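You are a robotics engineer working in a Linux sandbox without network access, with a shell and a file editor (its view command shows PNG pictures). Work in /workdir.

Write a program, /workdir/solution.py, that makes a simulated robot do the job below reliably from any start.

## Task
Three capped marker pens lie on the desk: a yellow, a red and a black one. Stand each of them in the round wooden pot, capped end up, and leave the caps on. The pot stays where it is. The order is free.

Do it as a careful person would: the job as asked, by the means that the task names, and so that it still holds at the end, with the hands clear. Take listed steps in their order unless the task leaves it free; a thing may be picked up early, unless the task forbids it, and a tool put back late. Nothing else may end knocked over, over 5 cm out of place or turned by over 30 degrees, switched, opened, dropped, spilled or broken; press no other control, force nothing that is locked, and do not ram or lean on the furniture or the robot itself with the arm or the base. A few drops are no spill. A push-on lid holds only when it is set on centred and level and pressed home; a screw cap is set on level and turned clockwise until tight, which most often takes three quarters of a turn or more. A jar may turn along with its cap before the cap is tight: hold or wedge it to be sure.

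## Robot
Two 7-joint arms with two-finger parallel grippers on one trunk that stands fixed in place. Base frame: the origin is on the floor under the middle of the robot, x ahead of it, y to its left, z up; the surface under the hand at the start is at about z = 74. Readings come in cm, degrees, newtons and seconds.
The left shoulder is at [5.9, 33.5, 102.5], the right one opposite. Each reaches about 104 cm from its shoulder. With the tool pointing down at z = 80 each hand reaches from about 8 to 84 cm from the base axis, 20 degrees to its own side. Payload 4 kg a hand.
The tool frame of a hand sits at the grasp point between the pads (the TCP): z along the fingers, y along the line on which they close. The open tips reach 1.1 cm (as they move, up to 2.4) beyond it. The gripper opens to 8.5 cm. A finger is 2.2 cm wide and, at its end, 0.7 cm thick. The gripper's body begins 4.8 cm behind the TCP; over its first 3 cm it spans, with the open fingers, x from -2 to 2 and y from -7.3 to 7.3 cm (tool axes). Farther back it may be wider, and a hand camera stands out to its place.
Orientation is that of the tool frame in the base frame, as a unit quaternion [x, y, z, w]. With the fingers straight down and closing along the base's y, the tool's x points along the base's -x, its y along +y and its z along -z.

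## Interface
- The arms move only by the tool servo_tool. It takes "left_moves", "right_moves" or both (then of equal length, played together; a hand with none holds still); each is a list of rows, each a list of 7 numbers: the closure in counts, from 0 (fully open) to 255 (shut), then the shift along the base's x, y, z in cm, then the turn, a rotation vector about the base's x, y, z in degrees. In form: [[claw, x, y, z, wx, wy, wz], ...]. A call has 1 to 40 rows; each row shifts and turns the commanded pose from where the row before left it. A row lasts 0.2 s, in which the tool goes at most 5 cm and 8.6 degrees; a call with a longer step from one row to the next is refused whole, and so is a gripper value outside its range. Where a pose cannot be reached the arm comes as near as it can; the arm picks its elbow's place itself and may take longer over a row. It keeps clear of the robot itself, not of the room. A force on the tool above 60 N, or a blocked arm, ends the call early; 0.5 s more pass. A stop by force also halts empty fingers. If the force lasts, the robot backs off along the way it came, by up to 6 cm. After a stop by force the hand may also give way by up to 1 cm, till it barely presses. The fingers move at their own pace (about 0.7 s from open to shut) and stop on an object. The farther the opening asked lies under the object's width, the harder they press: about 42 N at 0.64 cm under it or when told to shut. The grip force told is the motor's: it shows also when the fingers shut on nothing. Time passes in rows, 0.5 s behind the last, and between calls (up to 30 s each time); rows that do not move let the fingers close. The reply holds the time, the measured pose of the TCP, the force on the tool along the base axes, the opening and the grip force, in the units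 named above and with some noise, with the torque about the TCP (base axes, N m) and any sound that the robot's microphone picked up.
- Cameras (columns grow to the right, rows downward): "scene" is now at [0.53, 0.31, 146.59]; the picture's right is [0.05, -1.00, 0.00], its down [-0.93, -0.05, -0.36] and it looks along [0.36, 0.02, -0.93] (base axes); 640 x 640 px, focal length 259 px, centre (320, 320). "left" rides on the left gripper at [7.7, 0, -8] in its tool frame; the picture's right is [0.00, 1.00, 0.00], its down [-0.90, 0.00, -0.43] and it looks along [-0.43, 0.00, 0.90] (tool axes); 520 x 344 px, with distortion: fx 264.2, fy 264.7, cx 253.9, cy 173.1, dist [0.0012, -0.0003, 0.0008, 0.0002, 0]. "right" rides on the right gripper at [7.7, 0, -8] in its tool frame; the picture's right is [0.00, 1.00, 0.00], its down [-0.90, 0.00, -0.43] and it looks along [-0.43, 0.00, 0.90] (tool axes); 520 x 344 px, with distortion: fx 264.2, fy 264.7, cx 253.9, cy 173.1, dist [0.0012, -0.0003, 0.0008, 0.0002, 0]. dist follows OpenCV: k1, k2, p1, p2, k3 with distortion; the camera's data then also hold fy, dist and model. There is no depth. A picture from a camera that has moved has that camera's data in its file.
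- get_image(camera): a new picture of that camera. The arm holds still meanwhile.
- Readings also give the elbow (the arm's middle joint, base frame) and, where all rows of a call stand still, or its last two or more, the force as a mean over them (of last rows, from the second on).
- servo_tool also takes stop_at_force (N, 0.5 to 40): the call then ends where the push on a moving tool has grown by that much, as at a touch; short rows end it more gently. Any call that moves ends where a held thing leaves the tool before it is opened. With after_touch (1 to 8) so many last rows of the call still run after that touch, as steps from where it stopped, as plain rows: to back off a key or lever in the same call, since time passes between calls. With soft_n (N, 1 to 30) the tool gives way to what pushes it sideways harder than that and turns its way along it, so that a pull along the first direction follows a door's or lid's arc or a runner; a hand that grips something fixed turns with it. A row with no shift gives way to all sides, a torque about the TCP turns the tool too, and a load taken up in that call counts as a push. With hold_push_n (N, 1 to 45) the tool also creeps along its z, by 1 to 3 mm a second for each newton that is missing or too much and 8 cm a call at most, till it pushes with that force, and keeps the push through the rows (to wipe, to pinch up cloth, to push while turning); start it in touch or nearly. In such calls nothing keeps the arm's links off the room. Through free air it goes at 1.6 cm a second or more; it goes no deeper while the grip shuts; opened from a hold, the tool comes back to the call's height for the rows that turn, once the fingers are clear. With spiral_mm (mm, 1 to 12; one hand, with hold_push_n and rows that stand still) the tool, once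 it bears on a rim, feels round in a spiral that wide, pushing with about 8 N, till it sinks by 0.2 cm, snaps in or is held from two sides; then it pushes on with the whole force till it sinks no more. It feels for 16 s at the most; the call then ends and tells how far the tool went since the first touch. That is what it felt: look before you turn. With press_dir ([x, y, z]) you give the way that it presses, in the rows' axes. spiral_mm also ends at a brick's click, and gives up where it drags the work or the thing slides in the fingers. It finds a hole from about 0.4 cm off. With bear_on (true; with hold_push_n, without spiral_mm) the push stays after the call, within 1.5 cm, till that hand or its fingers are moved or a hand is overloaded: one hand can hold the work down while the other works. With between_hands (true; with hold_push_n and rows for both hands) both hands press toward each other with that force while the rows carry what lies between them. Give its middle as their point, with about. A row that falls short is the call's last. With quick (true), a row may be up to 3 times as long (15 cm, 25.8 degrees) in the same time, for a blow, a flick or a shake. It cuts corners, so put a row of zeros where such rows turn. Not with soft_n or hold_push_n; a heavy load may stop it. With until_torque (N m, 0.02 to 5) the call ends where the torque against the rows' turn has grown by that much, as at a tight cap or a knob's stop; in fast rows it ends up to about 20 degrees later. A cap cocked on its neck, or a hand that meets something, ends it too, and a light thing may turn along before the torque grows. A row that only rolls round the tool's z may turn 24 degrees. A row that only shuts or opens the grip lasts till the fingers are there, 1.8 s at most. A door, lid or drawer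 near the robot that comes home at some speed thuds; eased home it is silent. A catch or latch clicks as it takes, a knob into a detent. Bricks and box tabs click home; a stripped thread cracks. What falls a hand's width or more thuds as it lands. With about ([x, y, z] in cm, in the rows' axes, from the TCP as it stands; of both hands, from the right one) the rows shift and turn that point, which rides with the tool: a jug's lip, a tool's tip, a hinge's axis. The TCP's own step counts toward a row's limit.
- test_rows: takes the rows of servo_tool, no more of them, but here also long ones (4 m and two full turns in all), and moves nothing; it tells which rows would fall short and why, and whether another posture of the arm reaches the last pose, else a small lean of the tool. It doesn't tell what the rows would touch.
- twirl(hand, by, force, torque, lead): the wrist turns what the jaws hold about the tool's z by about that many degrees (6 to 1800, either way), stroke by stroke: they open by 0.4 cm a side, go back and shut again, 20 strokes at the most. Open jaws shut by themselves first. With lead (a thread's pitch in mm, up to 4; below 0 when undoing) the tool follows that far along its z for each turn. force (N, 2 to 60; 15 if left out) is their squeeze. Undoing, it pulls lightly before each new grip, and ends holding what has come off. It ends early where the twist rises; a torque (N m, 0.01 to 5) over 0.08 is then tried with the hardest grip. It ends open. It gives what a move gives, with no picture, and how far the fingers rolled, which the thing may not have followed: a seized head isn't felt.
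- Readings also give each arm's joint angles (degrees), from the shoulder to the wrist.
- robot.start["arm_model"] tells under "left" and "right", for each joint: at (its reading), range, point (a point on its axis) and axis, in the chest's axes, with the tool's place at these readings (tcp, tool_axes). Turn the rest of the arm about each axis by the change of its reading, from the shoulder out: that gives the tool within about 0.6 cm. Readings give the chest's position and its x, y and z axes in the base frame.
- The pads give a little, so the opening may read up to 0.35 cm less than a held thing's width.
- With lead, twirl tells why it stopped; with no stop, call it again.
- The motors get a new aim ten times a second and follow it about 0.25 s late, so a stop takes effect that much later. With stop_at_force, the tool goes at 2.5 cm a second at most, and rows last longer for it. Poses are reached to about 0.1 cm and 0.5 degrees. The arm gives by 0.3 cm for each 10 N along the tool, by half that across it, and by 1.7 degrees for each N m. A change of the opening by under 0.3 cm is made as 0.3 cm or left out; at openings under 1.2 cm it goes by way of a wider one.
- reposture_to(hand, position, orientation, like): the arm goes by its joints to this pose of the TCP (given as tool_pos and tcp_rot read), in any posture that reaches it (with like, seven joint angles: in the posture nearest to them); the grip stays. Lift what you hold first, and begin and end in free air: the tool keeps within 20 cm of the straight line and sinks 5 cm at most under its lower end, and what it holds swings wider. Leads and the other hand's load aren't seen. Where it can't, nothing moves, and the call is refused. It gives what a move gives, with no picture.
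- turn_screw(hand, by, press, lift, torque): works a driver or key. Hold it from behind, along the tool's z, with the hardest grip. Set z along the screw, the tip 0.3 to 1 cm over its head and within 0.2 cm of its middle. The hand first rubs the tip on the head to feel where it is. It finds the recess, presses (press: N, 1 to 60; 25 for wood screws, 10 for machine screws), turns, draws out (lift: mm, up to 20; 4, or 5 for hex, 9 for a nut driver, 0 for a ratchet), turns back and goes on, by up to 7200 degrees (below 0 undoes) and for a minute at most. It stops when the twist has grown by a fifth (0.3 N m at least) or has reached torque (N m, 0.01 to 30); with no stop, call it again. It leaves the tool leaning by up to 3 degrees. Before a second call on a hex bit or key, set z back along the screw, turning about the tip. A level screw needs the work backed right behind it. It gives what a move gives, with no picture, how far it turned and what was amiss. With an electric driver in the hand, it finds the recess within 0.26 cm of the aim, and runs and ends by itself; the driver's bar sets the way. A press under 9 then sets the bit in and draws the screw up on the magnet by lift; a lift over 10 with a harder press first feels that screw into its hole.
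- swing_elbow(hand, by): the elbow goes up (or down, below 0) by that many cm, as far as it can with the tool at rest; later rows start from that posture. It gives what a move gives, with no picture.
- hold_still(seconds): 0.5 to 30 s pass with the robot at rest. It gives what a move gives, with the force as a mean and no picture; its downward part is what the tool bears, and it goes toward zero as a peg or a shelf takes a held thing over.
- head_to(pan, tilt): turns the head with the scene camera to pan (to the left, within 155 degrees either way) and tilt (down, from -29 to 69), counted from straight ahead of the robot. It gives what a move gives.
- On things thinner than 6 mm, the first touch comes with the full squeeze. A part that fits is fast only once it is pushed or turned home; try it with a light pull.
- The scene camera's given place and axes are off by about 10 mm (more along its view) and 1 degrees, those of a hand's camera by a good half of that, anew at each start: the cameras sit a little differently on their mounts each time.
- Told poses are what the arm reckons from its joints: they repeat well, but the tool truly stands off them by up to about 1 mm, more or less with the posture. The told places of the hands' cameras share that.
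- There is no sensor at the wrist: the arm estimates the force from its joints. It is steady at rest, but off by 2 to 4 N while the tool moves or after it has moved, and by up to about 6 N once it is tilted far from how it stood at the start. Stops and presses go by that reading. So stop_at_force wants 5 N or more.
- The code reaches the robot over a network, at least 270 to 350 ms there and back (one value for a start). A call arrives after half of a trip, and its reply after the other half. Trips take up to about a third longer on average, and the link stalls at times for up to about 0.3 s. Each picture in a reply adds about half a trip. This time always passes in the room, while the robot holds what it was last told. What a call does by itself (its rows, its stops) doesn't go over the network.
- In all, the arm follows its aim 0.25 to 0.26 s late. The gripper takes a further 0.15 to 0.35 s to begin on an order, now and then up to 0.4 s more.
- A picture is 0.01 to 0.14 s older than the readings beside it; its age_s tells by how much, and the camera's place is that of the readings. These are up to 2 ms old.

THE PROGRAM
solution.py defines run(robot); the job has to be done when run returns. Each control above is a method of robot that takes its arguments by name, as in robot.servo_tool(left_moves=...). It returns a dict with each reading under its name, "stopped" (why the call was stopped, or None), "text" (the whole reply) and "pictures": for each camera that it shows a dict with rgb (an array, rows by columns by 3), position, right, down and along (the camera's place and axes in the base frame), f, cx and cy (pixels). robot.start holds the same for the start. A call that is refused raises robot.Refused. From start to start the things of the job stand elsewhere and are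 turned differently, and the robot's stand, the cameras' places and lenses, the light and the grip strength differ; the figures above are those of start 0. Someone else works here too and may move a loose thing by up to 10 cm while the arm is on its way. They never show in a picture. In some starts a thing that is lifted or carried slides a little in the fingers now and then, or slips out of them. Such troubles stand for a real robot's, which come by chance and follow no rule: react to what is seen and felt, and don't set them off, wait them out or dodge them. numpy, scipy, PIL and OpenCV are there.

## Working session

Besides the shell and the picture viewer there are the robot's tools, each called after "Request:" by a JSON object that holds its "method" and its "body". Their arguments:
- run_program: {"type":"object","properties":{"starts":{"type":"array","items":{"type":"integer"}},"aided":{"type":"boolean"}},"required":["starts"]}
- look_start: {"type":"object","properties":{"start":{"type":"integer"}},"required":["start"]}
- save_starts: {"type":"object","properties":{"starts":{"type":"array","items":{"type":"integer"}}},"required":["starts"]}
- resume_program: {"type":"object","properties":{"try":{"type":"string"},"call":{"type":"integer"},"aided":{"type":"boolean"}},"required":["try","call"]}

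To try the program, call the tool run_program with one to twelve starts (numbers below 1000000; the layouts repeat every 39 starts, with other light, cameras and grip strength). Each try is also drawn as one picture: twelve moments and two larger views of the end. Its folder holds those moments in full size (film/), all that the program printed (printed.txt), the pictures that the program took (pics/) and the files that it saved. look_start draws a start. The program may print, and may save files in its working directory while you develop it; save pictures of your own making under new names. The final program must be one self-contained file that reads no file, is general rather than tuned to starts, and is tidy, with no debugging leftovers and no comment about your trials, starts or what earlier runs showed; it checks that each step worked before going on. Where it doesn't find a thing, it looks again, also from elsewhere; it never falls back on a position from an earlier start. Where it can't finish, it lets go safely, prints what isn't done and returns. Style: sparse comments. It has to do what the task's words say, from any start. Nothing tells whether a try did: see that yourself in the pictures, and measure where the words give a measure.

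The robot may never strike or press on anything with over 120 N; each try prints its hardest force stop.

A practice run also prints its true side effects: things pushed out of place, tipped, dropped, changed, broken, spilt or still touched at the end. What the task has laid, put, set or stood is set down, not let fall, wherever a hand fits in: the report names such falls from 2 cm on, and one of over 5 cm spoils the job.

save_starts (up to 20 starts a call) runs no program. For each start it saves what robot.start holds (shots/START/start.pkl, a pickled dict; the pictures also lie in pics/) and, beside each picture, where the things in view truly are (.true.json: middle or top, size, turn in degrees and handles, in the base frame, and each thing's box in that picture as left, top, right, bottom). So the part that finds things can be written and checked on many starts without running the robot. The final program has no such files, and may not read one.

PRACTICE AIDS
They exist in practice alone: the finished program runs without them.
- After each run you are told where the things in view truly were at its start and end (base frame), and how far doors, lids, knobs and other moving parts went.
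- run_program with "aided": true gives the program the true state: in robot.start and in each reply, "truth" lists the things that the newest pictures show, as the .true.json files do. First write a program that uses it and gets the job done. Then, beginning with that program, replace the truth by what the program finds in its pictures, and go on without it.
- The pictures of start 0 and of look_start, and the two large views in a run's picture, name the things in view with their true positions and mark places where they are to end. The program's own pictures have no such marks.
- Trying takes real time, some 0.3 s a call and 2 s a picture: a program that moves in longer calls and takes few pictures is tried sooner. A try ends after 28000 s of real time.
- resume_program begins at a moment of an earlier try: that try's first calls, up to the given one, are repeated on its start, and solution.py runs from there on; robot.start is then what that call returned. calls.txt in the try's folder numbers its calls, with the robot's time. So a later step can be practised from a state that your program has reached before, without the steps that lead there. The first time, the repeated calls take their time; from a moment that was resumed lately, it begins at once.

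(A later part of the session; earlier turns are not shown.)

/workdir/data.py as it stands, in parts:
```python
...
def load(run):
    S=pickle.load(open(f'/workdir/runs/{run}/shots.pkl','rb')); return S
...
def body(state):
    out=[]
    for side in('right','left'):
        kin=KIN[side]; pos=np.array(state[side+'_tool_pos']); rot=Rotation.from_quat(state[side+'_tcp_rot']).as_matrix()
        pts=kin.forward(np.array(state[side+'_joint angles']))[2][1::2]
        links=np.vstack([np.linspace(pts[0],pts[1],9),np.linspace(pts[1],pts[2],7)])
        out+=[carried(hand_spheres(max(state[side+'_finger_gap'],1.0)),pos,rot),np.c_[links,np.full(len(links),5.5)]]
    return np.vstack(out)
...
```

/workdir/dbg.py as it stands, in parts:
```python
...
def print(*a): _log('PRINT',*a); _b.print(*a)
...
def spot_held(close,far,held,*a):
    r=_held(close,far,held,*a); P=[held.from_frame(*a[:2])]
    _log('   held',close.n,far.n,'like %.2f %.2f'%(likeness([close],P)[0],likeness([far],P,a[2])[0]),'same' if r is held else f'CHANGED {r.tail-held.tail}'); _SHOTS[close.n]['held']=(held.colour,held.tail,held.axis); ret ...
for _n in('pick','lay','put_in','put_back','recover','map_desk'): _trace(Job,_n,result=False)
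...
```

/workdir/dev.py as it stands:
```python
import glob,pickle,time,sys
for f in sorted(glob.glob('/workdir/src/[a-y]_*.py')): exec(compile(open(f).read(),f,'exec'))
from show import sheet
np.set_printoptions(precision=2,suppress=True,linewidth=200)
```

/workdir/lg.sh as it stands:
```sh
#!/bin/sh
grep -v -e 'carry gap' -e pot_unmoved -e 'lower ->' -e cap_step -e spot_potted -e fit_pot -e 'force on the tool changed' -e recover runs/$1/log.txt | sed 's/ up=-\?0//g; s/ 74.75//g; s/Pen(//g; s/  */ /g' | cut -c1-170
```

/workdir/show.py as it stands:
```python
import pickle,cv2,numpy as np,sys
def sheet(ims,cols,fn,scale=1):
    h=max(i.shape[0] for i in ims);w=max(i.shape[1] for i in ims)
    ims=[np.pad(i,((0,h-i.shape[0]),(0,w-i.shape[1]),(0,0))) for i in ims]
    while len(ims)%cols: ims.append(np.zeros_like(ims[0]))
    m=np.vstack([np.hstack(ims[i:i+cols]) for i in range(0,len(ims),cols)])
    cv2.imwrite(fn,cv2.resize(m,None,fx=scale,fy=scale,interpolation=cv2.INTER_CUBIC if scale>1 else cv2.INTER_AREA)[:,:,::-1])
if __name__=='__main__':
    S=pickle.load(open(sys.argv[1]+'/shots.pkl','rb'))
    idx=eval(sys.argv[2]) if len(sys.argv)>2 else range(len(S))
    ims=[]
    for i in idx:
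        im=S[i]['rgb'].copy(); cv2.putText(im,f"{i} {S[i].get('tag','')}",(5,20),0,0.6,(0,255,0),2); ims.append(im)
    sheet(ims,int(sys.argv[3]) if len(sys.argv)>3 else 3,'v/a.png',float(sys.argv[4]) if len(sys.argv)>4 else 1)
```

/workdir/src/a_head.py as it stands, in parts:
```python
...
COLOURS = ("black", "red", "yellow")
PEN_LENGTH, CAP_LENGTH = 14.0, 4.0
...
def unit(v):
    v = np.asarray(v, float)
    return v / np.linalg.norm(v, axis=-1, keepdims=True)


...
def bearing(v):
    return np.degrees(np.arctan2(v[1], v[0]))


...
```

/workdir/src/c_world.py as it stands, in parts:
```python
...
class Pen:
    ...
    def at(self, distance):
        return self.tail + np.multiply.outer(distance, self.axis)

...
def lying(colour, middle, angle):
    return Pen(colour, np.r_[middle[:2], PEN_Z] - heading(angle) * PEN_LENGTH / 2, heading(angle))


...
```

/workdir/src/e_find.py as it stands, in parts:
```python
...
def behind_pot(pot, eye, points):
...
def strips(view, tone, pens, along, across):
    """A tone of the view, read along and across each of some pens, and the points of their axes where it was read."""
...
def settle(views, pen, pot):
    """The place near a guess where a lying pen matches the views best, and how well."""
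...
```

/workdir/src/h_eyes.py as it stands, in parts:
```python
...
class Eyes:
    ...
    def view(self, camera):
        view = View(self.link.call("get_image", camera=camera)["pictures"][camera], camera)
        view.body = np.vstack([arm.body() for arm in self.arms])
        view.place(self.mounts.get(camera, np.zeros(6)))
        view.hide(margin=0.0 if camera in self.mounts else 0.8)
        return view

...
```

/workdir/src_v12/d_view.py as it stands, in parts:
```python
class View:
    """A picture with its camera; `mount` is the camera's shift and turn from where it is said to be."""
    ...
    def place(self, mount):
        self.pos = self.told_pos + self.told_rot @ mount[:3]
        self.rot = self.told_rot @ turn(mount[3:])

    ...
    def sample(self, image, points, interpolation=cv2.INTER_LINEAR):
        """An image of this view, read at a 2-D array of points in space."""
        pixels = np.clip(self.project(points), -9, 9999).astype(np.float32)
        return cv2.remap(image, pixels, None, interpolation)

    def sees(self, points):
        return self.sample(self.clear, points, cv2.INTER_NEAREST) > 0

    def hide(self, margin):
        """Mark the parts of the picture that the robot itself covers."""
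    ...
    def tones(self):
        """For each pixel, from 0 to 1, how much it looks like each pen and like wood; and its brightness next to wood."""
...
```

```bash
cd /workdir; grep -E 'cap_step V(69|77|81|83|87|89|91|93|1[01][0-9])' runs/015_start205/log.txt | cut -c1-140; grep -A2 -E '^ 66[0-9]' runs/015_start205/log.txt | grep carry | head -2;  ./lg.sh 015_start205 | awk '$1>852' | head -30; python3 show.py runs/015_start205 "[69,77,81,83,87,89]" 3 1
```

```text
 564.4    cap_step V69 Pen(black mid=[ 43.62 -20.9   74.75] b=130 up=0 cap=True) [45.1  -6.55 74.  ] -> 0.00 
 644.0    cap_step V77 Pen(black mid=[ 43.57 -20.9   74.75] b=130 up=0 cap=True) [45.1  -6.55 74.  ] -> -0.11 
 659.6    cap_step V81 Pen(black mid=[ 43.61 -20.87  74.75] b=-50 up=-0 cap=True) [45.1  -6.55 74.  ] -> 0.10 
 694.5    cap_step V83 Pen(black mid=[ 53.67 -20.78  74.75] b=101 up=0 cap=True) [45.1  -6.55 74.  ] -> 0.06 
 714.2    cap_step V87 Pen(black mid=[ 53.7  -20.73  74.75] b=100 up=0 cap=True) [45.1  -6.45 74.  ] -> 0.08 
 743.1    cap_step V89 Pen(black mid=[ 57.82 -30.85  74.75] b=116 up=0 cap=True) [45.1  -6.45 74.  ] -> 0.06 
 750.0    cap_step V91 Pen(black mid=[ 57.8  -30.71  74.75] b=116 up=0 cap=True) [45.1  -6.45 74.  ] -> 0.00 
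 777.4    cap_step V93 Pen(black mid=[ 57.98 -30.95  74.75] b=117 up=0 cap=True) [45.1  -6.45 74.  ] -> 0.00 
 837.8    cap_step V101 Pen(black mid=[ 58.15 -31.09  74.75] b=118 up=0 cap=True) [45.1  -6.45 74.  ] -> 0.00 
 865.1    cap_step V105 Pen(black mid=[ 58.08 -31.    74.75] b=117 up=0 cap=True) [45.1  -6.55 74.  ] -> 0.00 
 893.6    cap_step V107 Pen(black mid=[ 60.39 -31.19  74.75] b=117 up=0 cap=True) [45.1  -6.55 74.  ] -> 0.03 
 913.7    cap_step V110 Pen(black mid=[ 60.39 -31.2   74.75] b=117 up=0 cap=True) [45.1  -6.55 74.  ] -> 0.02 
 948.0    cap_step V115 Pen(black mid=[ 60.44 -31.14  74.75] b=117 up=0 cap=True) [45.1  -6.45 74.  ] -> 0.00 
 967.9    cap_step V119 Pen(black mid=[ 60.36 -31.17  74.75] b=116 up=0 cap=True) [45.1  -6.55 74.  ] -> 0.00 
 667.6       carry gap 1.40 f 35 tail [ 39.04 -15.51  76.21] cap [ 48.06 -26.22  76.22] rows 1
 668.6       carry gap 1.40 f 35 tail [ 39.04 -15.48  78.33] cap [ 48.09 -26.17  78.35] rows 1
 852.1 plan_shift -> [1.86, Grip(right 7 72 False c=0.3), black mid=[ 60.15 -31.09 ] b=118 cap=True)] 
 852.1 pick Grip(right 7 72 False c=0.3) black mid=[ 58.15 -31.09 ] b=118 cap=False)
 865.1 measure_pen V105 black mid=[ 58.15 -31.09 ] b=118 cap=False) -> black mid=[ 58.08 -31. ] b=117 cap=False) 
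 873.0 lay Grip(right 7 72 False c=0.3) black mid=[ 60.15 -31.09 ] b=118 cap=True)
 893.6 measure_pen V107 black mid=[ 60.25 -31.25 ] b=116 cap=True) 16 -> black mid=[ 60.39 -31.19 ] b=117 cap=False) 
 893.6 plan_shift -> [1.83, Grip(right 7 72 False c=0.3), black mid=[ 60.39 -31.19 ] b=117 cap=True)] 
 893.6 pick Grip(right 7 72 False c=0.3) black mid=[ 60.39 -31.19 ] b=117 cap=False)
 899.1 ! reposture_to stopped (right hand): the force on the tool passed its limit at 60 N (the r [] [array([ 60.18, -30.58, 89.54])] [array([-3. , -0.2, 1.8])]
 899.1 PRINT the right arm fell short: stopped (right hand): the force on the tool passed its limit at 60 N (the readings are from after the stop); the commanded pose is 
 913.7 measure_pen V110 black mid=[ 60.25 -31. ] b=116 cap=True) 16 -> black mid=[ 60.39 -31.2 ] b=117 cap=False) 
 928.7 plan_shift -> [2.01, Grip(right 9 90 True c=0.4), black mid=[ 60.39 -31.2 ] b=117 cap=True)] 
 928.7 pick Grip(right 9 90 True c=0.4) black mid=[ 60.39 -31.2 ] b=117 cap=False)
 935.1 ! reposture_to stopped (right hand): the force on the tool passed its limit at 60 N (the r [] [array([ 59.41, -29.31, 88.8 ])] [array([-3.2, -0.4, 2. ])]
 935.1 PRINT the right arm fell short: stopped (right hand): the force on the tool passed its limit at 60 N (the readings are from after the stop); the commanded pose is 
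 948.0 measure_pen V115 black mid=[ 60.25 -31. ] b=116 cap=True) 16 -> black mid=[ 60.44 -31.14 ] b=117 cap=False) 
 954.7 plan_shift -> [2.28, Grip(right 9 72 False c=0.7), black mid=[ 60.44 -31.14 ] b=117 cap=True)] 
 954.7 pick Grip(right 9 72 False c=0.7) black mid=[ 60.44 -31.14 ] b=117 cap=False)
 967.9 measure_pen V119 black mid=[ 60.44 -31.14 ] b=117 cap=False) -> black mid=[ 60.36 -31.17 ] b=116 cap=False) 
 976.0 lay Grip(right 9 72 False c=0.7) black mid=[ 60.44 -31.14 ] b=117 cap=True)
 996.4 measure_pen V121 black mid=[ 60.5 -31.25 ] b=116 cap=True) 16 -> black mid=[ 60.53 -31.09 ] b=116 cap=True) 
 996.4 pick Grip(right 11.8 68 False c=1.6) black mid=[ 60.53 -31.09 ] b=116 cap=True)
1001.9 measure_pen V123 black mid=[ 60.53 -31.09 ] b=116 cap=True) -> black mid=[ 60.47 -31.13 ] b=116 cap=False) 
1024.8 held 125 124 like 0.95 0.53 same
1030.2 put_in right Stand(105 -15 c=0.4)
1075.3 PRINT all three pens stand in the pot
1075.3 END [black mid=[47.73 -8.21 82.08] b=-33 up=73 cap=True), red mid=[43.24 -8.79 82.15] b=-127 up=74 cap=True), yellow mid=[45.78 -3.72 82.16] b=74 up=75 cap=True)] 
```

View /workdir/v/a.png

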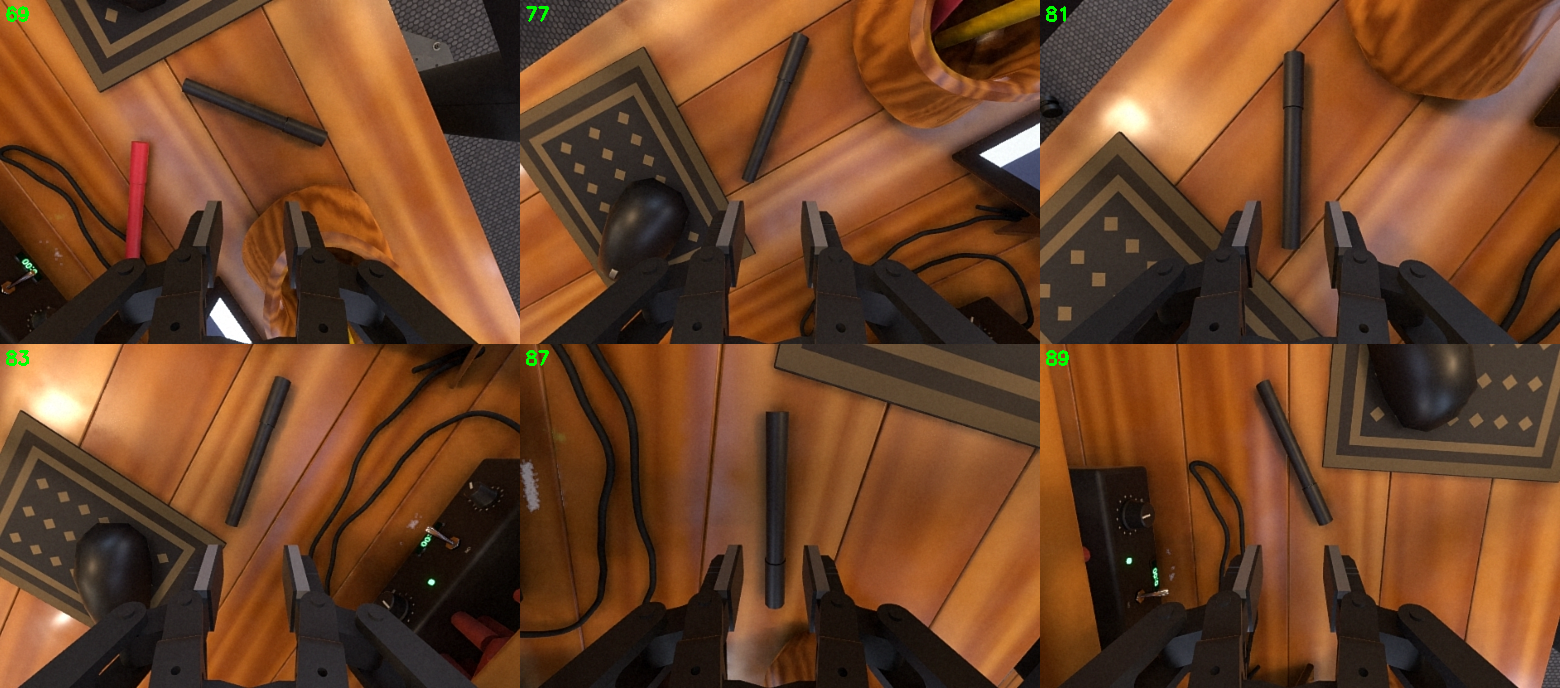

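```bash
cd /workdir; cat > t14.py <<'EOF'
exec(open('data.py').read())
import re,os
D=[]
for d in sorted(glob.glob('runs/01[0-25-9]_start*')+glob.glob('runs/014*')):
    run=d[5:]; S=load(run); L=open(d+'/log.txt').read()
    for m in re.finditer(r'cap_step V(\d+) Pen\((\w+) mid=\[(.*?)\] b=(-?\d+).*?\[(.*?)\] -> (-?[\d.]+)',L):
        i=int(m[1]); p=S[i]; v=View(p,p['cam']); v.body=body(p['state']); v.place(p['mount']); v.hide(0)
        pen=lying(m[2],np.array(m[3].split(),float),float(m[4])); pot=np.array(m[5].split(),float)
        pen=settle([v],pen,pot)[0]
        D.append(dict(run=run,i=i,colour=m[2],mid=pen.middle,b=bearing(pen.axis),pot=pot,old=float(m[6]),pic={k:p[k] for k in p if k!='state'},clear=np.packbits(v.clear)))
pickle.dump(D,open('v/caps.pkl','wb')); print(len(D),Counter(d['colour'] for d in D))
EOF
time python3 t14.py; cat > t15.py <<'EOF'
exec(open('dev.py').read())
D=pickle.load(open('v/caps.pkl','rb'))
def get(d):
    v=View(d['pic'],d['pic']['cam']); v.place(d['pic']['mount']); v.clear=np.unpackbits(d['clear']).reshape(344,520)
    return v,lying(d['colour'],d['mid'],d['b'])
def band(v,pen,img,a=np.arange(-1,15,0.05),c=np.arange(-1.6,1.61,0.05)):
    sp=pen.at(a); pts=sp[:,None]+c[None,:,None]*unit(np.cross(pen.axis,sp-v.pos))[:,None]; return v.sample(img,pts)
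if __name__=='__main__':
    ims=[]
    for d in D:
        if d['run']=='015_start205' and d['colour']=='black' and d['i'] in(69,77,81,83,87,89,91,107):
            v,pen=get(d); f=v.rgb.astype(np.float32)
            g=lambda t:np.dstack([np.uint8(np.clip(band(v,pen,np.float32(t))*255,0,255))]*3)
            ims.append(np.hstack([band(v,pen,v.rgb),g(v.tones['black']),g((f[...,0]-f[...,2])/(f[...,0]+8))]))
    sheet(ims,4,'v/a.png',1.6)
EOF
python3 t15.py
```

```text
437 Counter({'black': 156, 'red': 151, 'yellow': 130})
real	0m13.443s
user	0m11.878s
sys	0m1.951s
```

View /workdir/v/a.png

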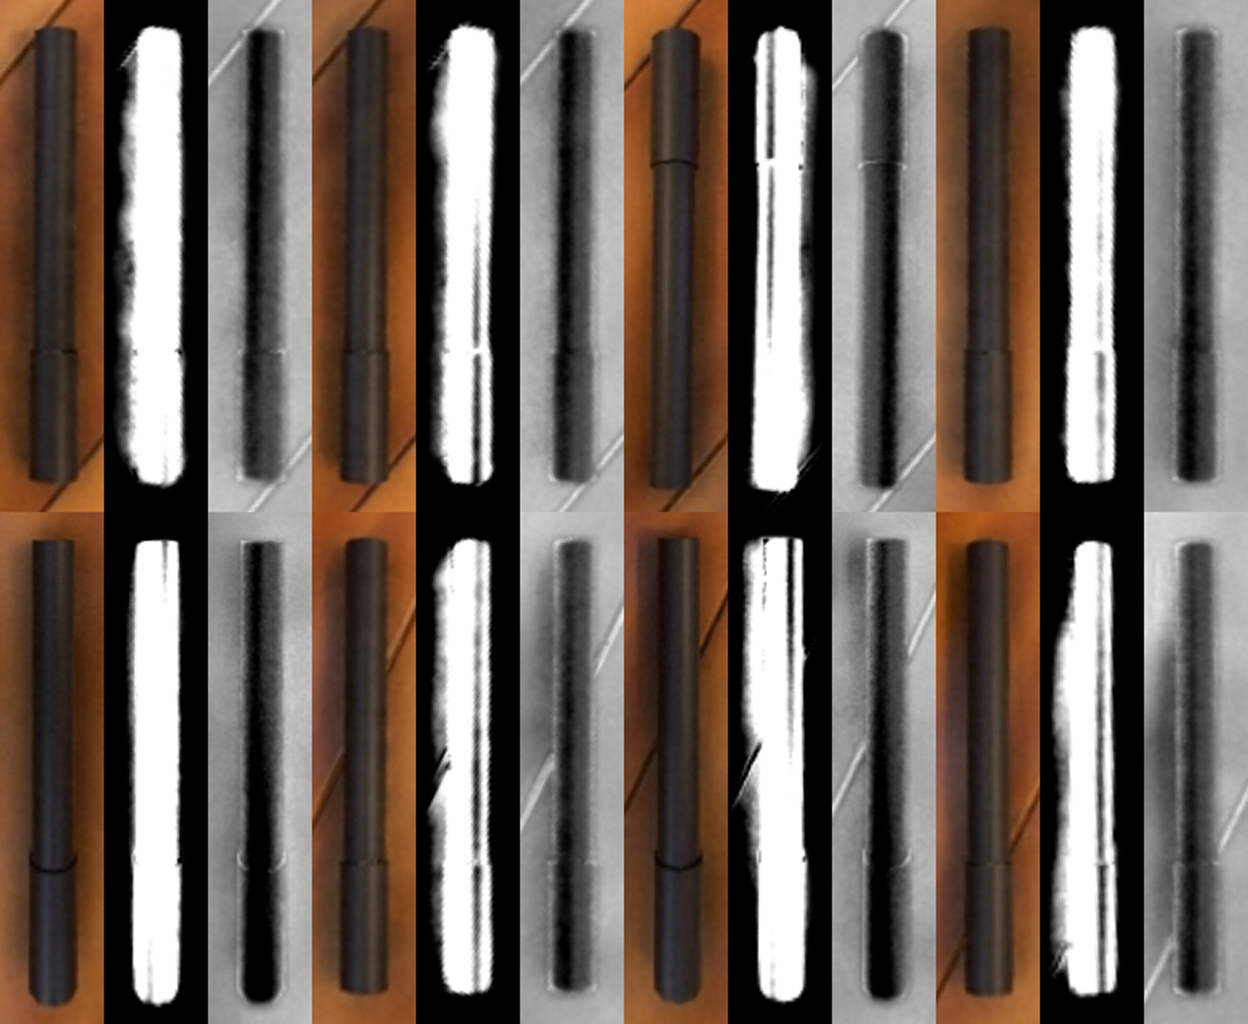

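```bash
cd /workdir; cat > t16.py <<'EOF'
exec(open('t15.py').read().split("if __name__")[0])
def step2(view,pen,pot,kind,span,pw):
    near, across = np.linspace(0.4, span, 20), np.arange(0.36, 1.2, 0.04)
    along = np.r_[PEN_LENGTH - CAP_LENGTH + near, PEN_LENGTH - CAP_LENGTH - near, CAP_LENGTH - near, CAP_LENGTH + near]
    edges=[]
    for side in(-1,1):
        T=[strips(view,k,[pen],along,side*across) for k in kind]; spine=T[0][1]
        prof=np.array([t[0][0].reshape(4,len(near),-1).mean(axis=1) for t in T])
        g=np.linalg.norm(np.gradient(prof,axis=-1),axis=0)**pw
        edges.append((g*across).sum(-1)/g.sum(-1))
    w=np.reshape(edges,(2,2,2)); step=w[...,0]-w[...,1]
    step = np.maximum(step.sum(axis=0) - np.maximum(np.abs(step[0] - step[1]) - 0.08, 0), 0)
    step *= (view.sees(spine) & ~behind_pot(pot, view.pos, spine)).reshape(2, -1).all(axis=1)
    return step
VAR={'rgb':('r','g','b'),'log':('lr','lg','lb'),'chr':('gr','br'),'sqrt':('sr','sg','sb'),'viv':('viv',)}
R={}
for d in D:
    v,pen=get(d); f=cv2.GaussianBlur(v.rgb.astype(np.float32),(0,0),0.5); T=v.tones
    for i,k in enumerate('rgb'): T[k]=f[...,i].copy(); T['l'+k]=np.log(f[...,i]+12); T['s'+k]=np.sqrt(f[...,i])
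    T['gr']=T['lg']-T['lr']; T['br']=T['lb']-T['lr']; T['viv']=(f[...,0]-f[...,2])/(f[...,0]+8)
    for n,k in VAR.items():
        for span in(1.6,3.0):
            for pw in (4,8): R.setdefault((n,span,pw),[]).append(step2(v,pen,d['pot'],k,span,pw))
R={k:np.array(x) for k,x in R.items()}; col=np.array([d['colour'] for d in D]); old=np.array([d['old'] for d in D])
truth=np.sign(np.median([x[:,0]-x[:,1] for x in R.values()],axis=0)+old*(col!='black'))
pickle.dump((R,truth),open('v/capR.pkl','wb'))
def line(n,s): 
    s=s*truth; print(str(n).ljust(18),' | '.join(f"{c[0]} wrong {(s[col==c]<-0.07).sum()} unsure {(abs(s[col==c])<=0.07).sum():3d} min {s[col==c].min():.2f} p10 {np.percentile(s[col==c],10):.2f} med {np.median(s[col==c]):.2f}" for c in COLOURS))
line('old',old)
for k,x in R.items(): line(k,x[:,0]-x[:,1])
EOF
time python3 t16.py
```

```text
old                b wrong 4 unsure  51 min nan p10 nan med nan | r wrong 0 unsure  11 min -0.01 p10 0.14 med 0.20 | y wrong 0 unsure   3 min -0.02 p10 0.16 med 0.19
('rgb', 1.6, 4)    b wrong 6 unsure  45 min nan p10 nan med nan | r wrong 0 unsure  14 min -0.03 p10 0.09 med 0.17 | y wrong 0 unsure   0 min 0.14 p10 0.18 med 0.20
('rgb', 1.6, 8)    b wrong 1 unsure  37 min nan p10 nan med nan | r wrong 0 unsure  13 min -0.04 p10 0.09 med 0.18 | y wrong 0 unsure   0 min 0.15 p10 0.18 med 0.20
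('rgb', 3.0, 4)    b wrong 9 unsure  40 min nan p10 nan med nan | r wrong 0 unsure  11 min -0.06 p10 0.10 med 0.17 | y wrong 0 unsure   0 min 0.14 p10 0.18 med 0.20
('rgb', 3.0, 8)    b wrong 4 unsure  36 min nan p10 nan med nan | r wrong 0 unsure  10 min -0.06 p10 0.10 med 0.19 | y wrong 0 unsure   0 min 0.15 p10 0.18 med 0.20
('log', 1.6, 4)    b wrong 0 unsure  39 min nan p10 nan med nan | r wrong 0 unsure  24 min -0.07 p10 0.04 med 0.16 | y wrong 0 unsure   0 min 0.14 p10 0.17 med 0.19
('log', 1.6, 8)    b wrong 0 unsure  32 min nan p10 nan med nan | r wrong 1 unsure  23 min -0.11 p10 0.01 med 0.18 | y wrong 0 unsure   0 min 0.13 p10 0.17 med 0.20
('log', 3.0, 4)    b wrong 1 unsure  36 min nan p10 nan med nan | r wrong 1 unsure  19 min -0.08 p10 0.03 med 0.17 | y wrong 0 unsure   0 min 0.14 p10 0.18 med 0.20
('log', 3.0, 8)    b wrong 1 unsure  30 min nan p10 nan med nan | r wrong 1 unsure  16 min -0.08 p10 0.06 med 0.19 | y wrong 0 unsure   0 min 0.14 p10 0.17 med 0.20
('chr', 1.6, 4)    b wrong 0 unsure  31 min nan p10 nan med nan | r wrong 0 unsure  19 min -0.06 p10 0.05 med 0.17 | y wrong 1 unsure   4 min -0.08 p10 0.10 med 0.14
('chr', 1.6, 8)    b wrong 1 unsure  28 min nan p10 nan med nan | r wrong 2 unsure  17 min -0.11 p10 0.03 med 0.18 | y wrong 1 unsure  19 min -0.10 p10 0.05 med 0.13
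('chr', 3.0, 4)    b wrong 0 unsure  35 min nan p10 nan med nan | r wrong 0 unsure  14 min -0.03 p10 0.08 med 0.18 | y wrong 1 unsure   3 min -0.13 p10 0.11 med 0.15
('chr', 3.0, 8)    b wrong 0 unsure  32 min nan p10 nan med nan | r wrong 1 unsure  14 min -0.09 p10 0.08 med 0.19 | y wrong 1 unsure  13 min -0.14 p10 0.07 med 0.15
('sqrt', 1.6, 4)   b wrong 0 unsure  43 min nan p10 nan med nan | r wrong 0 unsure  17 min -0.04 p10 0.06 med 0.16 | y wrong 0 unsure   0 min 0.15 p10 0.17 med 0.20
('sqrt', 1.6, 8)   b wrong 0 unsure  30 min nan p10 nan med nan | r wrong 0 unsure  20 min -0.03 p10 0.05 med 0.18 | y wrong 0 unsure   0 min 0.14 p10 0.17 med 0.20
('sqrt', 3.0, 4)   b wrong 2 unsure  40 min nan p10 nan med nan | r wrong 0 unsure  14 min -0.05 p10 0.08 med 0.17 | y wrong 0 unsure   0 min 0.15 p10 0.19 med 0.20
('sqrt', 3.0, 8)   b wrong 0 unsure  28 min nan p10 nan med nan | r wrong 0 unsure  11 min -0.06 p10 0.09 med 0.19 | y wrong 0 unsure   0 min 0.15 p10 0.18 med 0.20
('viv', 1.6, 4)    b wrong 0 unsure  30 min nan p10 nan med nan | r wrong 16 unsure  70 min -0.50 p10 -0.07 med 0.04 | y wrong 4 unsure  26 min -0.21 p10 0.02 med 0.12
('viv', 1.6, 8)    b wrong 0 unsure  25 min nan p10 nan med nan | r wrong 18 unsure  60 min -0.51 p10 -0.08 med 0.06 | y wrong 3 unsure  40 min -0.24 p10 -0.00 med 0.11
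('viv', 3.0, 4)    b wrong 0 unsure  30 min nan p10 nan med nan | r wrong 18 unsure  59 min -0.41 p10 -0.08 med 0.06 | y wrong 3 unsure   8 min -0.21 p10 0.07 med 0.13
('viv', 3.0, 8)    b wrong 0 unsure  29 min nan p10 nan med nan | r wrong 20 unsure  53 min -0.47 p10 -0.08 med 0.09 | y wrong 3 unsure  24 min -0.32 p10 0.03 med 0.15/workdir/t16.py:10: RuntimeWarning: invalid value encountered in divide
  edges.append((g*across).sum(-1)/g.sum(-1))

real	0m11.409s
user	0m11.644s
sys	0m0.502s
```

```bash
cd /workdir; cat > t17.py <<'EOF'
exec(open('t15.py').read().split("if __name__")[0])
R,truth=pickle.load(open('v/capR.pkl','rb')); ims=[]
for d,x,y in zip(D,R['viv',1.6,8],R['sqrt',3.0,8]):
    s=x[0]-x[1]
    if d['colour']=='black' and not abs(s)>0.09:
        v,pen=get(d); im=band(v,pen,v.rgb,c=np.arange(-2,2.01,0.05)); im=np.uint8(255*(im/255)**0.7)
        for k,t in enumerate((d['run'][1:3]+'.'+d['run'][9:],str(d['i']),'%.2f %.2f'%tuple(x),'%.2f %.2f'%tuple(y))): cv2.putText(im,t,(1,130+k*14),0,0.4,(0,255,0),1)
        ims.append(im)
sheet(ims,16,'v/a.png',1.2)
EOF
python3 t17.py
```

```text
(no output)
```

View /workdir/v/a.png

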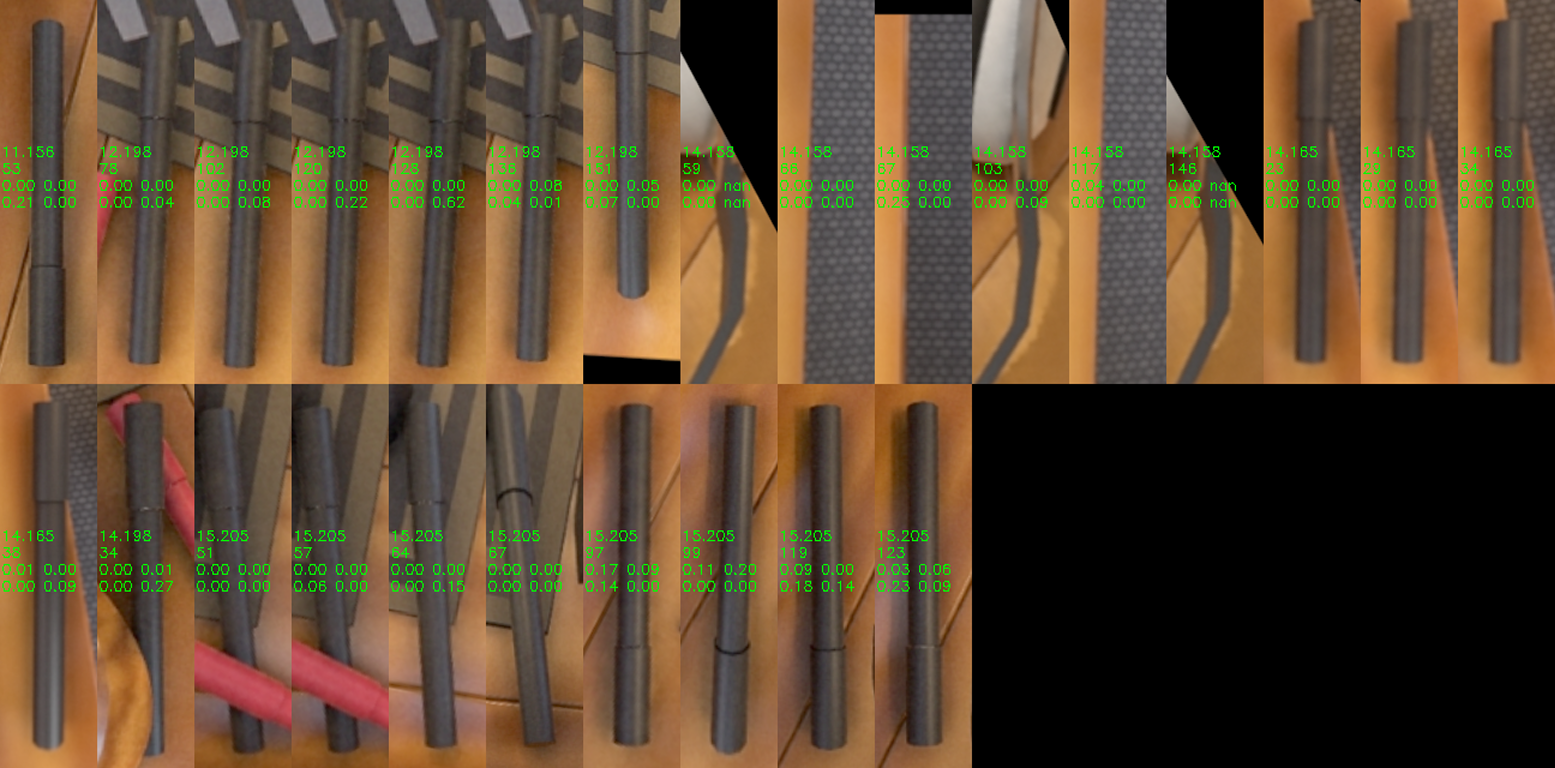

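```bash
cd /workdir && ls && wc -l src/* && cat src/a_head.py src/b_arm.py src/c_world.py
```

```text
__pycache__
aid.py
base.py
build.sh
data.py
dbg.py
dev.py
ed.py
exp1.py
exp2.py
exp3.py
kin.py
kin2.py
last.py
lg.sh
mont.py
old_upright.py
pics
runs
shots
show.py
solution.py
src
src_old
src_v12
start0
t1.py
t10.py
t11.py
t12.py
t13.py
t14.py
t15.py
t16.py
t17.py
t2.py
t3.py
t4.py
t5.py
t6.py
t7.py
t8.py
t9.py
tab.py
v
x_mat.py
x_slip.py
   93 src/a_head.py
   74 src/b_arm.py
  123 src/c_world.py
  115 src/d_view.py
  271 src/e_find.py
  226 src/f_plan.py
  191 src/g_move.py
   77 src/h_eyes.py
  274 src/i_job.py
 1444 total
"""Stand the three capped marker pens in the wooden pot, capped end up.

Lengths are in cm and angles in degrees, in the robot's base frame unless named otherwise.
"""
import warnings
from collections import Counter
from contextlib import suppress
from dataclasses import dataclass, replace
from functools import cached_property
from itertools import combinations, product

import cv2
import numpy as np
from scipy import ndimage
from scipy.optimize import least_squares
from scipy.spatial.transform import Rotation

warnings.filterwarnings("ignore", message="Gimbal lock|All-NaN")

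PIXEL_OFFSET = 0.5
HEAD = (0.0, 58.0)
OPEN_GAP, GAP_PER_COUNT = 8.68, 0.0344
DESK = 74.0
UP = np.array([0.0, 0.0, 1.0])

COLOURS = ("black", "red", "yellow")
PEN_LENGTH, CAP_LENGTH = 14.0, 4.0
BODY_RADIUS, CAP_RADIUS = 0.67, 0.8
PEN_Z, PEN_SPHERES = DESK + 0.75, 10

POT_FLOOR, POT_TOP = DESK + 1.2, DESK + 10.3
POT_BELLY, POT_RIM = 6.7, 5.6


def unit(v):
    v = np.asarray(v, float)
    return v / np.linalg.norm(v, axis=-1, keepdims=True)


def heading(angle):
    return np.array([np.cos(np.radians(angle)), np.sin(np.radians(angle)), 0.0])


def bearing(v):
    return np.degrees(np.arctan2(v[1], v[0]))


def wrap(angle):
    return (angle + 180.0) % 360.0 - 180.0


def ramp(value, nought, one):
    return np.clip((value - nought) / (one - nought), 0, 1)


def turn(vector):
    return Rotation.from_rotvec(vector, degrees=True).as_matrix()


def turn_between(start, end):
    return Rotation.from_matrix(end @ start.T).as_rotvec(degrees=True)


def attitude(lean, toward, roll=0.0):
    """Tool axes with the fingers leaning from straight down toward a bearing; unrolled, the camera is underneath."""
    down = np.diag([-1.0, 1.0, -1.0])
    return turn(UP * toward) @ turn([0.0, -lean, 0.0]) @ down @ turn(UP * roll)


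def level_grid(low, high, cell, z=DESK):
    """Points of a level rectangle, rows along x and columns along y."""
    x, y = np.meshgrid(np.arange(low[0], high[0], cell), np.arange(low[1], high[1], cell), indexing="ij")
    return np.stack([x, y, np.full_like(x, z)], axis=-1)


CELL, TALLEST, OPEN_DEPTH, NEAREST_FRONT = 0.5, 21.0, 39.0, 22.5
GRID = level_grid((10.0, -65.0), (76.0, 65.0), CELL)


class Trouble(Exception):
    """A step did not work out; the job goes on from a fresh look at the desk."""


class Lost(Trouble):
    """Something cannot be found; the job goes on from a new survey of the desk."""


class NoWay(Trouble):
    """An arm cannot get to a pose."""


class Refusal(Trouble):
    """The robot has refused a call."""


class Kinematics:
    """One arm's geometry, from the model that the robot reports."""

    def __init__(self, start, side):
        model = start["arm_model"][side]
        origin, axes = np.array(start["chest position"]), np.array(start["chest axes"])
        self.at = np.array(model["at"])
        self.low, self.high = np.array(model["range"]).T
        self.points = origin + np.array(model["point"]) @ axes
        self.axes = unit(np.array(model["axis"]) @ axes)
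        self.tcp = origin + np.array(model["tcp"]) @ axes
        self.rot = Rotation.from_matrix((np.array(model["tool_axes"]) @ axes).T).as_matrix()
        self.outward = np.sign(self.points[1, 1])
        tcp, self.rot_zero, points, axes = self.forward(np.zeros(7))
        self.signs = np.sign(axes.sum(axis=1))
        self.shoulder = points[1]
        self.upper, self.fore, self.hand = np.diff([*points[1::2, 2], tcp[2]])

    def forward(self, joints):
        """TCP, tool axes, and each joint's place and axis."""
        steps = turn(self.axes * (joints - self.at)[:, None])
        rot, shift, points, axes = np.eye(3), np.zeros(3), [], []
        for step, point, axis in zip(steps, self.points, self.axes):
            points.append(rot @ point + shift)
            axes.append(rot @ axis)
            rot = rot @ step
            shift = points[-1] - rot @ point
        return rot @ self.tcp + shift, rot @ self.rot, np.array(points), np.array(axes)

    def refine(self, joints, pos, rot):
        """The joint angles next to these that reach the pose."""
        for _ in range(40):
            tcp, axes_now, points, axes = self.forward(joints)
            error = np.r_[(pos - tcp) / 30, np.radians(turn_between(axes_now, rot))]
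            if np.linalg.norm(error) < 5e-4:
                return joints
            jac = np.vstack([np.cross(axes, tcp - points).T / 30, axes.T])
            step = jac.T @ np.linalg.solve(jac @ jac.T + 1e-3 * np.eye(6), error)
            joints = joints + np.degrees(step) * min(1.0, 0.25 / np.abs(step).max())
        return None

    def room(self, joints):
        return np.minimum(joints - self.low, self.high - joints).min(axis=-1)

    def postures(self, pos, rot, near=None):
        """(cost, joints) of the elbow-up postures that reach a pose, best first."""
        wrist = pos - self.hand * rot[:, 2]
        span = np.linalg.norm(wrist - self.shoulder)
        if span > self.upper + self.fore - 1.5 or span < 15:
            return []
        line = (wrist - self.shoulder) / span
        along = (span ** 2 + self.upper ** 2 - self.fore ** 2) / (2 * span)
        top = unit(UP - line * line[2])
        side = np.cross(top, line) * self.outward
        swivel = np.arange(-40.0, 61.0, 10.0)
        ring = np.outer(np.cos(np.radians(swivel)), top) + np.outer(np.sin(np.radians(swivel)), side)
        elbow = self.shoulder + along * line + np.sqrt(self.upper ** 2 - along ** 2) * ring
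        upper, fore = unit(elbow - self.shoulder), unit(wrist - elbow)
        hinge = unit(np.cross(upper, fore))
        first = np.stack([np.cross(hinge, upper), hinge, upper], axis=2)
        rest = np.stack([np.cross(hinge, fore), hinge, fore], axis=1) @ rot @ self.rot_zero.T
        joints = self.signs * np.c_[Rotation.from_matrix(first).as_euler("ZYZ", degrees=True),
                                    np.degrees(np.arccos((upper * fore).sum(axis=1))),
                                    Rotation.from_matrix(rest).as_euler("ZYZ", degrees=True)]
        room = self.room(joints)
        cost = (((swivel - 10) / 40) ** 2 + (np.maximum(0, 20 - room) / 12) ** 2
                + (np.maximum(0, 30 - joints[:, 5]) / 12) ** 2 + (np.maximum(0, 20 - joints[:, 1]) / 10) ** 2)
        if near is not None:
            cost += ((joints - near) ** 2).sum(axis=1) / 150 ** 2
        beside = elbow[:, 1] * self.outward
        fine = (room > 5) & (beside < 62) & (np.hypot(elbow[:, 0], elbow[:, 1]) > 22) & (elbow[:, 2] > DESK + 35)
        return [(cost[i], joints[i]) for i in np.argsort(cost) if fine[i]]


@dataclass
class Pen:
    """A pen by its tail end and the unit vector from there to its cap."""
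    colour: str
    tail: np.ndarray
    axis: np.ndarray
    cap_seen: bool = True

    def at(self, distance):
        return self.tail + np.multiply.outer(distance, self.axis)

    @property
    def middle(self):
        return self.at(PEN_LENGTH / 2)

    def in_frame(self, pos, rot):
        return Pen(self.colour, (self.tail - pos) @ rot, self.axis @ rot)

    def from_frame(self, pos, rot):
        return Pen(self.colour, pos + rot @ self.tail, rot @ self.axis)

    def spheres(self):
        return np.c_[self.at(np.linspace(0.7, PEN_LENGTH - 0.7, PEN_SPHERES)), np.full(PEN_SPHERES, CAP_RADIUS)]

    def distance(self, points):
        along = np.clip((points - self.tail) @ self.axis, 0.5, PEN_LENGTH - 0.5)
        return np.linalg.norm(points - self.at(along), axis=-1) - CAP_RADIUS

    def reversed(self):
        return Pen(self.colour, self.at(PEN_LENGTH), -self.axis)

    def apart(self, other):
        ends = np.array([0.0, PEN_LENGTH])
        return np.linalg.norm(self.at(ends) - other.at(ends), axis=1).max()


def lying(colour, middle, angle):
    return Pen(colour, np.r_[middle[:2], PEN_Z] - heading(angle) * PEN_LENGTH / 2, heading(angle))


def hand_spheres(gap):
    """The hand and wrist as spheres (x, y, z, radius) in the tool frame; the first four are the fingertips."""
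    half = gap / 2
    sided = [(-0.55, half + 0.5, 1.8, 0.6), (0.55, half + 0.5, 1.8, 0.6), (-0.45, half + 0.6, 0.6, 0.8),
             (0.45, half + 0.6, 0.6, 0.8), (0, half + 1.3, -1.0, 1.4), (0, half + 2.3, -2.6, 1.3),
             (0, half / 2 + 4.2, -4.5, 1.2), (0, 6.0, -6.4, 1.1), (-0.8, half + 0.8, -4.0, 1.4),
             (0.8, half + 0.8, -4.0, 1.4), (0, 2.4, -7.5, 2.4), (5.7, 3.0, -14.5, 2.2)]
    middle = [(0, 0, -11.8, 4.3), (0, 0, -15.5, 4.2), (0, 0, -20, 4.3), (0, 0, -25, 4.8), (0, 0, -31, 5.8),
              (-4.3, 0, -9.7, 2.3), (8.2, 0, -9.1, 2.1), (5.5, 0, -10.5, 1.5), (5.7, 0, -14.5, 2.2)]
    return np.array([(x, side * y, z, r) for x, y, z, r in sided for side in (-1, 1)] + middle, float)


def carried(spheres, pos, rot):
    return np.c_[pos + spheres[:, :3] @ rot.T, spheres[:, 3]]


def from_cylinder(points, centre, radius, top):
    out = np.linalg.norm(points[..., :2] - centre[:2], axis=-1) - radius
    over = points[..., 2] - top
    return np.minimum(np.maximum(out, over), 0) + np.hypot(np.maximum(out, 0), np.maximum(over, 0))


class World:
    """What is known of the desk: the pot, the pens and a bound on the height of everything else."""

    def __init__(self):
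        self.pot = None
        self.lying = {}
        self.potted = {}
        self.over_pot = set()
        self.failures = Counter()
        self.height, self.bare = np.full(GRID.shape[:2], TALLEST), np.zeros(GRID.shape[:2], bool)
        self.add_map(self.height, self.bare)

    def add_map(self, height, bare):
        self.height, self.bare = np.minimum(self.height, height), self.bare | bare
        self.front = GRID[np.argmax(self.bare.mean(axis=1) > 0.3), 0, 0] if bare.any() else NEAREST_FRONT
        solid = self.height[..., None] > np.arange(CELL, TALLEST + 10, CELL)
        solid[GRID[..., 0] > self.front + OPEN_DEPTH] = True
        self.field = (ndimage.distance_transform_edt(~solid) - ndimage.distance_transform_edt(solid)) * CELL
        self.inside = ndimage.distance_transform_edt(self.bare) * CELL

    def lookup(self, table, points):
        index = (points - GRID[0, 0] - UP * CELL)[..., :table.ndim] / CELL
        return ndimage.map_coordinates(table, np.moveaxis(index, -1, 0), order=1, mode="nearest")

    def has_room_for(self, pen):
        over = pen.at(np.linspace(1, PEN_LENGTH - 1, 7)) + UP
        return pen.middle[0] > self.front and np.median(self.lookup(self.field, over)) > -0.5

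    def doubt(self, pen):
        """Note that a pen may lie about there and needs a close look."""
        self.lying[pen.colour] = replace(lying(pen.colour, pen.middle, bearing(pen.axis)), cap_seen=False)

    def put(self, pen):
        self.potted[pen.colour] = pen
        self.over_pot.add(pen.colour)

    def lose(self, pen):
        """Note where a pen that has slipped from the fingers is to be looked for first."""
        if pen.tail[2] > POT_TOP or np.linalg.norm((pen.tail - self.pot)[:2]) < POT_RIM:
            self.put(Pen(pen.colour, np.r_[self.pot[:2], POT_FLOOR], UP))
        else:
            self.doubt(pen)

    def from_pot(self, points):
        if self.pot is None:
            return np.full(points.shape[:-1], 99.0)
        return np.minimum(from_cylinder(points, self.pot, POT_BELLY, DESK + 6.5),
                          from_cylinder(points, self.pot, POT_RIM, POT_TOP))

    def clearance(self, spheres, skip=None, pot=True):
        """The least gap between spheres (last two axes) and all things but the desk and the pen `skip`."""
        points = spheres[..., :3]
        gap = self.lookup(self.field, points)
        if pot:
            gap = np.minimum(gap, self.from_pot(points))
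        for pen in (*self.lying.values(), *self.potted.values()):
            if pen.colour != skip:
                gap = np.minimum(gap, pen.distance(points))
        return (gap - spheres[..., 3]).min(axis=-1)
```

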